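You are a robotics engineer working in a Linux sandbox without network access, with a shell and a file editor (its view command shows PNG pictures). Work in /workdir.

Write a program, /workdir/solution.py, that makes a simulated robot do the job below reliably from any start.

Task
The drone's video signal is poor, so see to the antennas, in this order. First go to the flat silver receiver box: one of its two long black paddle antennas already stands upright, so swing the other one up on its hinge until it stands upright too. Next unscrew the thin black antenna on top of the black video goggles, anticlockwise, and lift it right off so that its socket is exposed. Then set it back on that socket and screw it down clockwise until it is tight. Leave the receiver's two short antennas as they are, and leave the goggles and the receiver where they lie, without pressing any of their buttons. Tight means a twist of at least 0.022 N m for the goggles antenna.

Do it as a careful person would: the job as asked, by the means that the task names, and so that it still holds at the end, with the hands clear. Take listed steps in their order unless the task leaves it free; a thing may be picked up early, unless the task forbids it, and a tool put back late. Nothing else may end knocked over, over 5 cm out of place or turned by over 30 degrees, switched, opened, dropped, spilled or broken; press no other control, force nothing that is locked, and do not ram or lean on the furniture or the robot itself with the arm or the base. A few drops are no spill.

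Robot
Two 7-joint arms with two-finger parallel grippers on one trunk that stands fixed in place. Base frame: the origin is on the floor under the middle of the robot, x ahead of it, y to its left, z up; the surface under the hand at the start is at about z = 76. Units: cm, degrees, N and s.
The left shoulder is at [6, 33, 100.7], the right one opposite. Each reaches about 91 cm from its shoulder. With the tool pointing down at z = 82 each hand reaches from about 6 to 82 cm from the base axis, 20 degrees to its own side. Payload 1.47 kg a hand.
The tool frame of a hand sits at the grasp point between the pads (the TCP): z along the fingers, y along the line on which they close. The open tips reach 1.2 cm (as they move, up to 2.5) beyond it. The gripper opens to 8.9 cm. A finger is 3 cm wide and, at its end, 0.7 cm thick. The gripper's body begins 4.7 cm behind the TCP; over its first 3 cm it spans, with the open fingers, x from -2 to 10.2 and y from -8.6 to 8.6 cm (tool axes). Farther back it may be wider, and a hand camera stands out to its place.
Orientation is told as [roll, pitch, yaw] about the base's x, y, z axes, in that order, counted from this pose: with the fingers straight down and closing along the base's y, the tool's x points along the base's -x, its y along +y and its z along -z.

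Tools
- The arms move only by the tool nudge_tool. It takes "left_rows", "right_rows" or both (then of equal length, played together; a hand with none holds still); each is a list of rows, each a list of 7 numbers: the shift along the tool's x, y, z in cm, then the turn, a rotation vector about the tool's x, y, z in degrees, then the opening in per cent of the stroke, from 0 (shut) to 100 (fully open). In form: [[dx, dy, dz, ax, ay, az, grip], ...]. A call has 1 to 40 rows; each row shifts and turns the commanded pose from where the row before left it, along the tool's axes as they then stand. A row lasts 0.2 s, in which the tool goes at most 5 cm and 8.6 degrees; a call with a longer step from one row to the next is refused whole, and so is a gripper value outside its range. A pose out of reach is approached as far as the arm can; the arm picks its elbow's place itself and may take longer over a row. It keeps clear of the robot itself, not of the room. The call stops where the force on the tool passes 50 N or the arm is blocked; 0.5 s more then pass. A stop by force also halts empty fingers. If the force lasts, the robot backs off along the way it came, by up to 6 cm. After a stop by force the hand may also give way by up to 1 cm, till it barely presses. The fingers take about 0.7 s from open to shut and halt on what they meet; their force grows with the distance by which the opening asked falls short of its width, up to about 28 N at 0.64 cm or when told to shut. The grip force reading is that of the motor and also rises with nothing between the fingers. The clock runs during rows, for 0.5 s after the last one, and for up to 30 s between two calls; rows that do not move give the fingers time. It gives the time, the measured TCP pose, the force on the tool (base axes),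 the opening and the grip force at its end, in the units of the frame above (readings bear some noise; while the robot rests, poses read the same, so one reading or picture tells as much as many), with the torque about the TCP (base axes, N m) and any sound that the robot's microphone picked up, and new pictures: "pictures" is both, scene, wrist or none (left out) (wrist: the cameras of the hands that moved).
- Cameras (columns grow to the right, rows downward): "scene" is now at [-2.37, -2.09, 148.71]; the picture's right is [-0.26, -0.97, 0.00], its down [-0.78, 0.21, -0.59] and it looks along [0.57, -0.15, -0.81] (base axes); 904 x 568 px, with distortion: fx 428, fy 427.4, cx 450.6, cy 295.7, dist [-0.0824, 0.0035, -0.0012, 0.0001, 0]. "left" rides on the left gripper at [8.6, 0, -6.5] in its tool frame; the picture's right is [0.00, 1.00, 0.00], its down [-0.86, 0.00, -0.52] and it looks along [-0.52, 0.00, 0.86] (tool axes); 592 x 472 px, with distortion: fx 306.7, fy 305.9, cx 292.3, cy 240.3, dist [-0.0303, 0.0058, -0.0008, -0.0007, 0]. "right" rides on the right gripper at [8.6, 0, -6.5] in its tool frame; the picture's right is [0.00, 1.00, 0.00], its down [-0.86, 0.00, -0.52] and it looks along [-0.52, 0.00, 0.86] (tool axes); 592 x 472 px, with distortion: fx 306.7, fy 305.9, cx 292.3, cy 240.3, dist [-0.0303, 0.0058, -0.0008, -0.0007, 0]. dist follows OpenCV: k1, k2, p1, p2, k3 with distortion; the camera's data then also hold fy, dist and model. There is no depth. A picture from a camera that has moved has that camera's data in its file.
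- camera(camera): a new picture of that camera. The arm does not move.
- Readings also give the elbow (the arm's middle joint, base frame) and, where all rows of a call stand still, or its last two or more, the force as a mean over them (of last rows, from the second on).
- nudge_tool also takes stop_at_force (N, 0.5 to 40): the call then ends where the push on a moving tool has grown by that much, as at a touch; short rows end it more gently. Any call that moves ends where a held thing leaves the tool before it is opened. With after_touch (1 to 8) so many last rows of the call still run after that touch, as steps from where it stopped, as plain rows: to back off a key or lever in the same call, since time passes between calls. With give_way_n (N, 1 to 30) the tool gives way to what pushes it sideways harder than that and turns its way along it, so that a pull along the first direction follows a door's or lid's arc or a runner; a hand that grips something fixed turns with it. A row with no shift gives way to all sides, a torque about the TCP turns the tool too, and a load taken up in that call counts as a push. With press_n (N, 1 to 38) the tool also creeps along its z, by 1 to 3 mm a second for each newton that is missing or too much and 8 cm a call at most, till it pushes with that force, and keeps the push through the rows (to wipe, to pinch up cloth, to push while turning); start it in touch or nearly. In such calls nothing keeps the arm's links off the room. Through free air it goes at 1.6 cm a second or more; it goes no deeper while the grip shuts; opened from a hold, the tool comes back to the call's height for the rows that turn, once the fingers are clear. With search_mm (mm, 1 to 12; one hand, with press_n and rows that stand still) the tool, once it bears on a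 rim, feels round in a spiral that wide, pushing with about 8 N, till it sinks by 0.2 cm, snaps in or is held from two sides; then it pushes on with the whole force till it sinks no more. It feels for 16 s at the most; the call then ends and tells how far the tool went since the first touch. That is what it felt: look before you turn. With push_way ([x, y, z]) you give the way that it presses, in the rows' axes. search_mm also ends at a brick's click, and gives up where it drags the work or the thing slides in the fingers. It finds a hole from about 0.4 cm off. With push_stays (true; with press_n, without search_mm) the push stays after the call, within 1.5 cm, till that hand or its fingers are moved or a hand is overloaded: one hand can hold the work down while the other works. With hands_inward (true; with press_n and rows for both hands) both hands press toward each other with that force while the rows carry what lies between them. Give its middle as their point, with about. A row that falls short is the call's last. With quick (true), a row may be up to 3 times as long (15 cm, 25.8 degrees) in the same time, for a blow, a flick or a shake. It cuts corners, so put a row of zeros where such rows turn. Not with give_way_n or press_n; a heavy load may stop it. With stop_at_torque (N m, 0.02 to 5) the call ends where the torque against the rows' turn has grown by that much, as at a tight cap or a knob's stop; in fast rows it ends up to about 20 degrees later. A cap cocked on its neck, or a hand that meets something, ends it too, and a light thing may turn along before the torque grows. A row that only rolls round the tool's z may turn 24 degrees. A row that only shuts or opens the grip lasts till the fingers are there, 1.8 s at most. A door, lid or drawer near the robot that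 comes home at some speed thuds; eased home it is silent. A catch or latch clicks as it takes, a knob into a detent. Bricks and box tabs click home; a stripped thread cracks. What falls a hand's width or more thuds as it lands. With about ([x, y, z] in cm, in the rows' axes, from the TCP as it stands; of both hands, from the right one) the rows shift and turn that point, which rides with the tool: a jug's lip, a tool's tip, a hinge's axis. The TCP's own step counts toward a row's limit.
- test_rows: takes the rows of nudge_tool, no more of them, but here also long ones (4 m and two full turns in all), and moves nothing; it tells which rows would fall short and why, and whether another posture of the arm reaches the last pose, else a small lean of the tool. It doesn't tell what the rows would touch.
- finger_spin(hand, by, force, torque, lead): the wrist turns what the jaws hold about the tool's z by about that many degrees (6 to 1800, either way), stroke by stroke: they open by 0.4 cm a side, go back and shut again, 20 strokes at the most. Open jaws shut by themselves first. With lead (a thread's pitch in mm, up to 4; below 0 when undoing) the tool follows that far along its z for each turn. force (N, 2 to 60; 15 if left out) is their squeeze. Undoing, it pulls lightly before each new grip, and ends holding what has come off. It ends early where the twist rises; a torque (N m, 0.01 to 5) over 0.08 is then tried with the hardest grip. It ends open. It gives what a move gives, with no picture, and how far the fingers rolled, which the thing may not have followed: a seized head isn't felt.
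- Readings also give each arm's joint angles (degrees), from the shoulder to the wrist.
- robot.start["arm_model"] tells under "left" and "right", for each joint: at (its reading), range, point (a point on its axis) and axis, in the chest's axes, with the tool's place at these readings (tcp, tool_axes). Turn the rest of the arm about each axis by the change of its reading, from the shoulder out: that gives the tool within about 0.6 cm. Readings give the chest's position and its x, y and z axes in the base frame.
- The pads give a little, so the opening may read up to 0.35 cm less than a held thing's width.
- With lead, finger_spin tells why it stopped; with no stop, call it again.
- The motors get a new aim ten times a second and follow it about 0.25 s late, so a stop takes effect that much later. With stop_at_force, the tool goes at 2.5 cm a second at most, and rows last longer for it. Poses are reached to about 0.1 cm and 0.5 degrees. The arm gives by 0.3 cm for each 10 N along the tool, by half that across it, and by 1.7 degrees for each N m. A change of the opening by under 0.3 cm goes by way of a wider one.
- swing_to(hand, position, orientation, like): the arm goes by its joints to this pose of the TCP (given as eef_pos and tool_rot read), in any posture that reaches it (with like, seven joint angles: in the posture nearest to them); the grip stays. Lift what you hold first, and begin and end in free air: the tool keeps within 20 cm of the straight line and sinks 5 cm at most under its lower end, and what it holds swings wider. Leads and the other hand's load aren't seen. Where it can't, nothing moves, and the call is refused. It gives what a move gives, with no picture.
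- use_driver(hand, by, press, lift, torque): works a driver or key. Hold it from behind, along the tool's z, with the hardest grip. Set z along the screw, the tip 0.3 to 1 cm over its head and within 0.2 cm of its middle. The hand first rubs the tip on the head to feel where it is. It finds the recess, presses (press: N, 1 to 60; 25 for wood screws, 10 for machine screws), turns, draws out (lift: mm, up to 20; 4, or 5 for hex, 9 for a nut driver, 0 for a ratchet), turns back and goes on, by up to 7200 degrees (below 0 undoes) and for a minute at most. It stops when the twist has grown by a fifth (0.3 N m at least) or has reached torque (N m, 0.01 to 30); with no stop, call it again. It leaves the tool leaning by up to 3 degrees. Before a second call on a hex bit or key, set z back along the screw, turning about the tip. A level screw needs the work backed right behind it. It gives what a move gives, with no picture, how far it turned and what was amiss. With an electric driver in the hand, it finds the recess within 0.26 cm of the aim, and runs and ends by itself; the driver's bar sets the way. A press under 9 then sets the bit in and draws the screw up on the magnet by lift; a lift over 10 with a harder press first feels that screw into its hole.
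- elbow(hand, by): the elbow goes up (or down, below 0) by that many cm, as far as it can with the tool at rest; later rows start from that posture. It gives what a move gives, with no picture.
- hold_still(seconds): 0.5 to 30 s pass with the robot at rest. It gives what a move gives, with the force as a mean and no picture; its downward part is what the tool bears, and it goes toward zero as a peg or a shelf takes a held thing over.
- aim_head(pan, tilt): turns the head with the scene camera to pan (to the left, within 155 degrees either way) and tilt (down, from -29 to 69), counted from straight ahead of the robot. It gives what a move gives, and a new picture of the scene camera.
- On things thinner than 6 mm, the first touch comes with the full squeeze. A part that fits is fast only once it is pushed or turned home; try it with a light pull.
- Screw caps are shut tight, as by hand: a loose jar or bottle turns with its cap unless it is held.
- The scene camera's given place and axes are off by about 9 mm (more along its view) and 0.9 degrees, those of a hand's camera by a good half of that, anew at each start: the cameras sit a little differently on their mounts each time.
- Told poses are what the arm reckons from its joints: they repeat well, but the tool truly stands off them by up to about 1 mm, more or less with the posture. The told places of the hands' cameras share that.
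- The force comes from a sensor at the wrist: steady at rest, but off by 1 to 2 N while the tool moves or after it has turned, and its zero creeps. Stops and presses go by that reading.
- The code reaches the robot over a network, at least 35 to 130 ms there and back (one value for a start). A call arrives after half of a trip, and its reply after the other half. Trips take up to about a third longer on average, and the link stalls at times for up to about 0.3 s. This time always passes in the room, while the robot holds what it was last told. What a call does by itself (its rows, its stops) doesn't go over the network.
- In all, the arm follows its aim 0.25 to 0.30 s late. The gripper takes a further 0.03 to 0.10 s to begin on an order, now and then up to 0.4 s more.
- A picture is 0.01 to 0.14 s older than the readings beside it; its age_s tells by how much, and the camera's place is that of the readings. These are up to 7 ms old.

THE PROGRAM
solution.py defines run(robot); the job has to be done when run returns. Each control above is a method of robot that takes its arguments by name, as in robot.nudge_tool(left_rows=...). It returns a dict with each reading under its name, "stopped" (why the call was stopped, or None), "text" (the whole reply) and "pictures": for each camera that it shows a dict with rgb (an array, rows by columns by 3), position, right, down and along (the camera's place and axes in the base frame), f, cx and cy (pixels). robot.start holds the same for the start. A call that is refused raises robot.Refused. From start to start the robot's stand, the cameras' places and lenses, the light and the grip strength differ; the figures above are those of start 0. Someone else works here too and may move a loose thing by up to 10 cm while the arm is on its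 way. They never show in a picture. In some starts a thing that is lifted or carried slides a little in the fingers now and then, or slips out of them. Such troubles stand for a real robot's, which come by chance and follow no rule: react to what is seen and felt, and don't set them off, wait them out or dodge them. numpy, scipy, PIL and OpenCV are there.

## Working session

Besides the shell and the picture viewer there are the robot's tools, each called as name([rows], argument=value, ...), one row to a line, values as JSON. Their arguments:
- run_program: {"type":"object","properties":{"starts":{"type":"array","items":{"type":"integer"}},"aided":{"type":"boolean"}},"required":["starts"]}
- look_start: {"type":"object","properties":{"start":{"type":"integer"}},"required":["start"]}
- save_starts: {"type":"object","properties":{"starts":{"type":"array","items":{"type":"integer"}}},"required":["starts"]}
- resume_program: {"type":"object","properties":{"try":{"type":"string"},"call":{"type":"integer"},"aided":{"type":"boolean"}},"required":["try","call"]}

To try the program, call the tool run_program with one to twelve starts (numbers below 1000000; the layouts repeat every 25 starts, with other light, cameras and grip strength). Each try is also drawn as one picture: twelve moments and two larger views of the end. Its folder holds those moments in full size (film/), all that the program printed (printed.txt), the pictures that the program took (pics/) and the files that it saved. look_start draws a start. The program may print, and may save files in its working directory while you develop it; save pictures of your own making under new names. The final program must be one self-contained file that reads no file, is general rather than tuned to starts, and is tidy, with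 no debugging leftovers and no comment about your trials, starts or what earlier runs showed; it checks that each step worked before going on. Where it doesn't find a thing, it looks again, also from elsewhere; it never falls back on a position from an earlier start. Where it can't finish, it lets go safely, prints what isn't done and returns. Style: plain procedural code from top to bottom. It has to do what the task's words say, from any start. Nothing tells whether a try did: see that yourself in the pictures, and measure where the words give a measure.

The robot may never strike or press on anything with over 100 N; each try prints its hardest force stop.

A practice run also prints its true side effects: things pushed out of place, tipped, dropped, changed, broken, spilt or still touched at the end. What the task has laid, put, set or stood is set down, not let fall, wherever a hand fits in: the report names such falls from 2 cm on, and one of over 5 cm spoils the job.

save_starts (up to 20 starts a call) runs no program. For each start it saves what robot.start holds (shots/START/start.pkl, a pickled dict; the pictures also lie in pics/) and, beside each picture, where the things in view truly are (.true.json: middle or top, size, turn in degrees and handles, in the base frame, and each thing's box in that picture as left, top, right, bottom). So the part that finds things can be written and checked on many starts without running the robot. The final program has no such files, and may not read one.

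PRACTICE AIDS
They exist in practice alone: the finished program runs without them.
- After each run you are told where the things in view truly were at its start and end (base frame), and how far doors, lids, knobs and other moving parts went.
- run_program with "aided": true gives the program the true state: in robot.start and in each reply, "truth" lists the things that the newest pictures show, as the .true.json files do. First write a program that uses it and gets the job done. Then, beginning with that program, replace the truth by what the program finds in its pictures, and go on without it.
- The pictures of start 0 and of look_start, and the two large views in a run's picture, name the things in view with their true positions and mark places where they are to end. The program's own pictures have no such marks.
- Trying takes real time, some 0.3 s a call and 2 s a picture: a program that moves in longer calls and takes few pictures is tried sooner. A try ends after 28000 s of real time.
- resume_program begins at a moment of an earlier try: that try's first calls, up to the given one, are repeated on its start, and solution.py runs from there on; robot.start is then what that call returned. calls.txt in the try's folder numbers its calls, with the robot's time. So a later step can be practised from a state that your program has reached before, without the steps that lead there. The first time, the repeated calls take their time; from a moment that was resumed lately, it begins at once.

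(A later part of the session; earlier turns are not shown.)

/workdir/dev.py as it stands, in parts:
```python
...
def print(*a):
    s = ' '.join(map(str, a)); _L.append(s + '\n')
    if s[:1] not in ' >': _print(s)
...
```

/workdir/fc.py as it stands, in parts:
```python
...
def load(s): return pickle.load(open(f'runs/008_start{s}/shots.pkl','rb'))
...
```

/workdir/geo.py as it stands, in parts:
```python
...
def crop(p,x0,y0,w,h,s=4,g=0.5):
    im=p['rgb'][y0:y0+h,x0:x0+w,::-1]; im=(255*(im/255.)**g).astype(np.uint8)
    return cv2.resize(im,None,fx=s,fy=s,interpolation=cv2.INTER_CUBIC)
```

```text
truly, parts that move: first receiver paddle antenna turns from 14 (shut) to 90 (open) degrees: 13.7 at the start, 13.7 to 89.1 on the way, 89.1 at the end; front right motor turns from 0 (shut) to 360 (open) degrees: -0 at the start, -0 to -0 on the way, -0 at the end; goggles search button slides from 0 (shut) to 1 (open) mm: -0 at the start, -0 to -0 on the way, -0 at the end; goggles power button slides from 0 (shut) to 1 (open) mm: -0 at the start, -0 to -0 on the way, -0 at the end; goggles channel up button slides from 0 (shut) to 1 (open) mm: -0 at the start, -0 to -0 on the way, -0 at the end; goggles band up button slides from 0 (shut) to 1 (open) mm: -0 at the start, -0 to -0 on the way, -0 at the end; goggles menu button slides from 0 (shut) to 1 (open) mm: -0 at the start, -0 to -0 on the way, -0 at the end; goggles band down button slides from 0 (shut) to 1 (open) mm: -0 at the start, -0 to -0 on the way, -0 at the end
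The antenna is tight at 0.036 N m.

start 3112: the program ran to its end; ended at 374 s after 270 calls; force stops 0; side effects: none; picture: runs/034_start3112/film.png
truly, at the start (base frame, cm): first receiver paddle antenna middle [68.6, 26.1, 78.7], turned to 13.7 degrees (shut 14.0, open 90.0); video goggles middle [53.1, -32.3, 80.3], turned -79.0 degrees; goggles antenna middle [59.1, -26.6, 88.5], turned -79.0 degrees; goggles search button middle [58.4, -25.5, 84.3], slid to -0.0 (shut 0.0, open 0.1); first goggles side strap middle [39.6, -26.2, 77.7], its own corners [[45.1, -25.1, 79.5], [43.8, -25.2, 81.6], [35.7, -31.9, 76.3], [38.1, -31.9, 76.3]], 59% lying open; goggles top strap middle [42.6, -34.0, 80.2], its own corners [[44.8, -34.6, 84.3], [44.7, -32.2, 84.3], [39.7, -33.6, 76.3], [40.2, -35.9, 76.3]], 61% lying open; goggles band down button middle [60.3, -34.2, 84.2], slid to -0.0 (shut 0.0, open 0.1); camera record button middle [70.9, -2.3, 90.6], slid to -0.0 (shut 0.0, open 0.1); camera power button middle [73.1, -7.7, 90.6], slid to -0.0 (shut 0.0, open 0.1); goggles channel down button middle [60.6, -35.7, 84.2], slid to -0.0 (shut 0.0, open 0.1); action camera middle [73.1, -4.3, 90.1], turned -90.0 degrees; goggles head pad middle [37.7, -34.9, 76.3], turned -87.0 degrees; transmitter bind button middle [73.6, -22.0, 81.7], slid to -0.0 (shut 0.0, open 0.1); transmitter power button middle [73.2, -23.3, 81.7], slid to -0.0 (shut 0.0, open 0.1); transmitter beeper button middle [74.0, -20.7, 81.7], slid to -0.0 (shut 0.0, open 0.1); transmitter calibrate button middle [74.4, -19.3, 81.7], slid to -0.0 (shut 0.0, open 0.1)
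truly, at the end (base frame, cm): first receiver paddle antenna middle [66.3, 19.6, 83.7], turned to 89.7 degrees (shut 14.0, open 90.0); video goggles middle [53.5, -31.7, 80.3], turned -80.0 degrees; goggles top strap middle [42.8, -33.5, 80.3], its own corners [[45.1, -34.0, 84.3], [45.1, -31.6, 84.3], [39.8, -33.2, 76.4], [40.4, -35.6, 76.4]], 64% lying open; goggles antenna middle [58.5, -26.0, 88.5], turned 44.0 degrees; first goggles side strap middle [39.8, -26.1, 77.7], its own corners [[45.6, -24.5, 79.5], [44.3, -24.5, 81.6], [35.7, -31.8, 76.3], [38.1, -31.7, 76.4]], 60% lying open; goggles head pad middle [37.9, -34.7, 76.4], turned -83.0 degrees; second goggles side strap middle [42.9, -41.9, 77.4], its own corners [[47.3, -42.1, 81.5], [48.7, -41.1, 79.8], [38.9, -37.5, 76.4], [36.6, -38.1, 76.3]], 76% lying open; front right motor middle [73.7, -27.3, 97.0], turned to -0.0 degrees (shut 0.0, open 360.0); front left motor middle [73.7, 18.7, 97.0], turned to -0.0 degrees (shut 0.0, open 360.0); first receiver stub antenna middle [61.7, 21.4, 77.2], turned to -0.0 degrees (shut 0.0, open 90.0); second receiver paddle antenna middle [67.7, 16.5, 83.9], turned to 90.0 degrees (shut 13.0, open 90.0); video receiver middle [60.9, 15.3, 77.0], turned -67.0 degrees; transmitter power button middle [73.2, -23.3, 81.7], slid to -0.0 (shut 0.0, open 0.1); transmitter bind button middle [73.6, -22.0, 81.7], slid to -0.0 (shut 0.0, open 0.1)
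truly, parts that move: first receiver paddle antenna turns from 14 (shut) to 90 (open) degrees: 13.7 at the start, 13.7 to 89.7 on the way, 89.7 at the end; goggles search button slides from 0 (shut) to 1 (open) mm: -0 at the start, -0 to -0 on the way, -0 at the end; goggles band down button slides from 0 (shut) to 1 (open) mm: -0 at the start, -0 to -0 on the way, -0 at the end; camera record button slides from 0 (shut) to 1 (open) mm: -0 at the start, -0 to -0 on the way, -0 at the end; camera power button slides from 0 (shut) to 1 (open) mm: -0 at the start, -0 to -0 on the way, -0 at the end; goggles channel down button slides from 0 (shut) to 1 (open) mm: -0 at the start, -0 to -0 on the way, -0 at the end; transmitter bind button slides from 0 (shut) to 1 (open) mm: -0 at the start, -0 to -0 on the way, -0 at the end; transmitter power button slides from 0 (shut) to 1 (open) mm: -0 at the start, -0 to -0 on the way, -0 at the end
The antenna is tight at 0.034 N m.
```

View /workdir/runs/034_start2809/film.png

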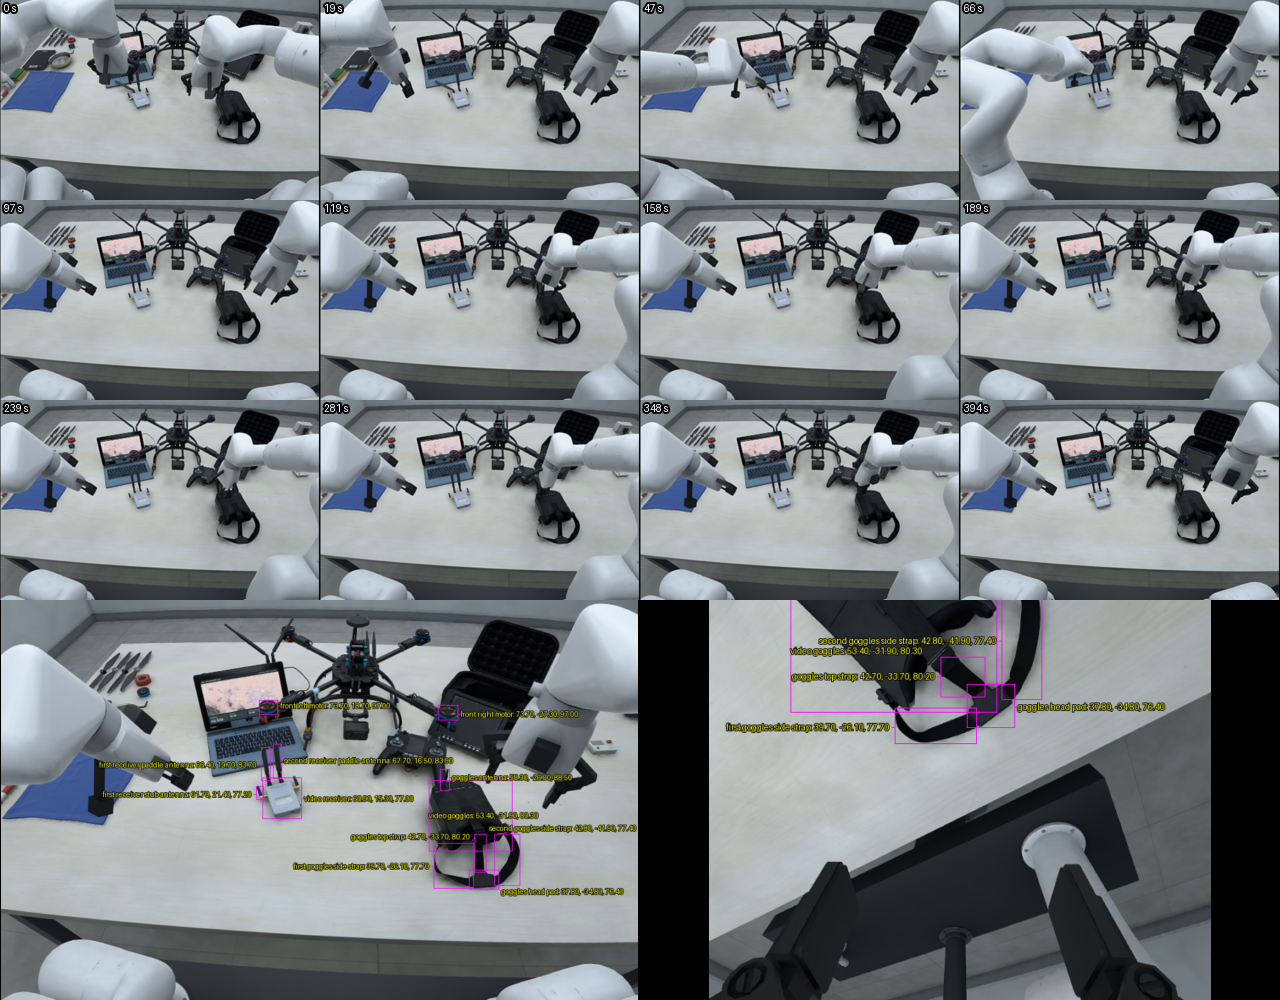

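```bash
cd /workdir && cp main.py main_v3.py && ls runs/034_start2809/pics | grep png | tr '\n' ' '; echo; grep -n camera runs/034_start2809/calls.txt | cut -c1-100; python - <<'E'
import ast,re
s=open('solution.py').read()
print(max(map(len,s.split('\n'))))
t=ast.parse(s)
names=[n.name for n in t.body if isinstance(n,ast.FunctionDef)]+[x.id for n in t.body if isinstance(n,ast.Assign) for y in n.targets for x in ast.walk(y) if isinstance(x,ast.Name)]
print([n for n in names if len(re.findall(r'\b'+n+r'\b',s))<2])
print(re.findall(r'truth|open\(|pickle|\.json',s))
E
```

```text
000_left.png 000_right.png 000_scene.png 006_right.png 009_right.png 018_left.png 024_left.png 028_left.png 032_left.png 035_left.png 042_left.png 056_left.png 060_left.png 063_left.png 068_right.png 072_right.png 077_right.png 080_right.png 084_right.png 090_right.png 104_right.png 118_right.png 132_right.png 147_right.png 151_right.png 168_right.png 198_right.png 229_right.png 
5:5 6.3 s camera
8:8 8.8 s camera
15:15 21.3 s camera
20:20 26.1 s camera
23:23 34.7 s camera
26:26 42.4 s camera
29:29 45.4 s camera
34:34 54.5 s camera
44:44 82.9 s camera
47:47 90.6 s camera
50:50 93.6 s camera
54:54 100.3 s camera
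57:57 107.0 s camera
61:61 112.8 s camera
64:64 117.5 s camera
67:67 120.0 s camera
72:72 125.9 s camera
84:84 146.8 s camera
96:96 168.7 s camera
108:108 190.5 s camera
122:122 211.7 s camera
125:125 215.0 s camera
141:141 237.8 s camera
168:168 271.4 s camera
197:197 307.2 s camera
116
['run']
[]
```

```bash
cd /workdir && python - <<'E'
import glob,json
from PIL import Image, ImageDraw
runs=sorted(glob.glob('runs/034_*'))
M=Image.new('RGB',(6*220,2*300))
for i,r in enumerate(runs):
    js=sorted(glob.glob(r+'/pics/*_right.json'))
    late=[(json.load(open(j)),j) for j in js if int(j.split('/')[-1][:3])>110]
    key=[k for k in late[0][0] if 'pos' in k][0]
    d,j=max(late,key=lambda t:t[0][key][2])
    im=Image.open(j[:-4]+'png').convert('RGB').crop((226,90,366,281)).resize((220,300),Image.LANCZOS)
    im=im.point(lambda v:int(255*(v/255)**0.6))
    ImageDraw.Draw(im).text((3,3),r[14:],fill='yellow')
    M.paste(im,(i%6*220,i//6*300))
M.save('liftoff_034.png')
E
```

```text
(no output)
```

View /workdir/liftoff_034.png

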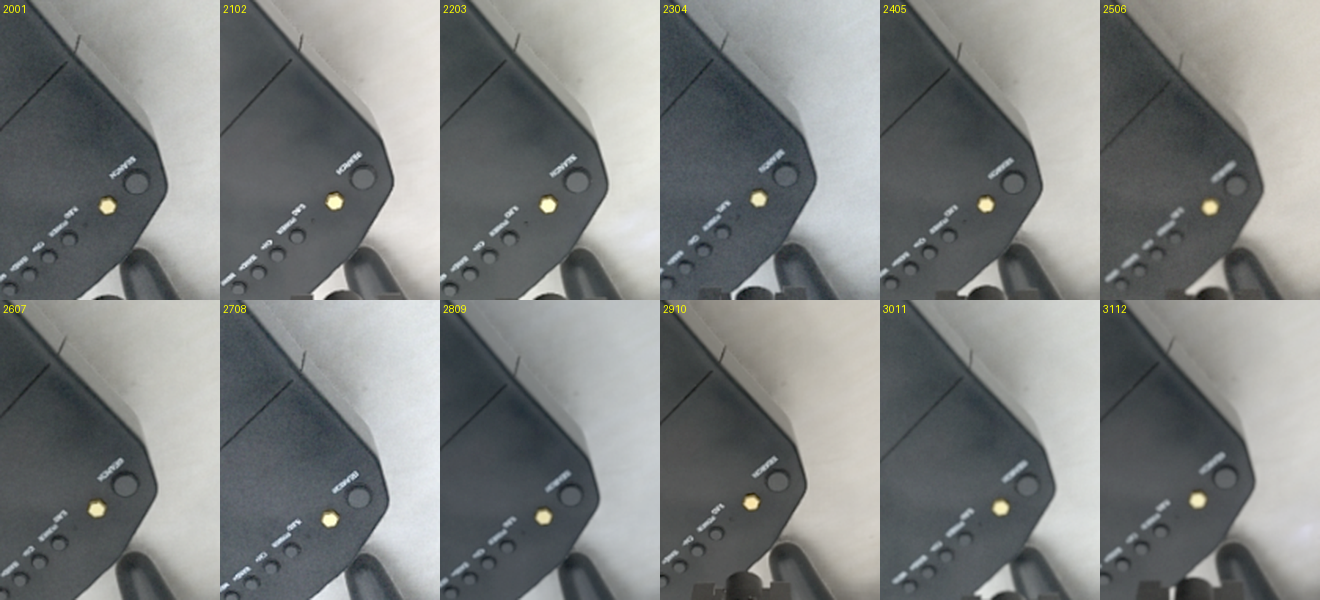

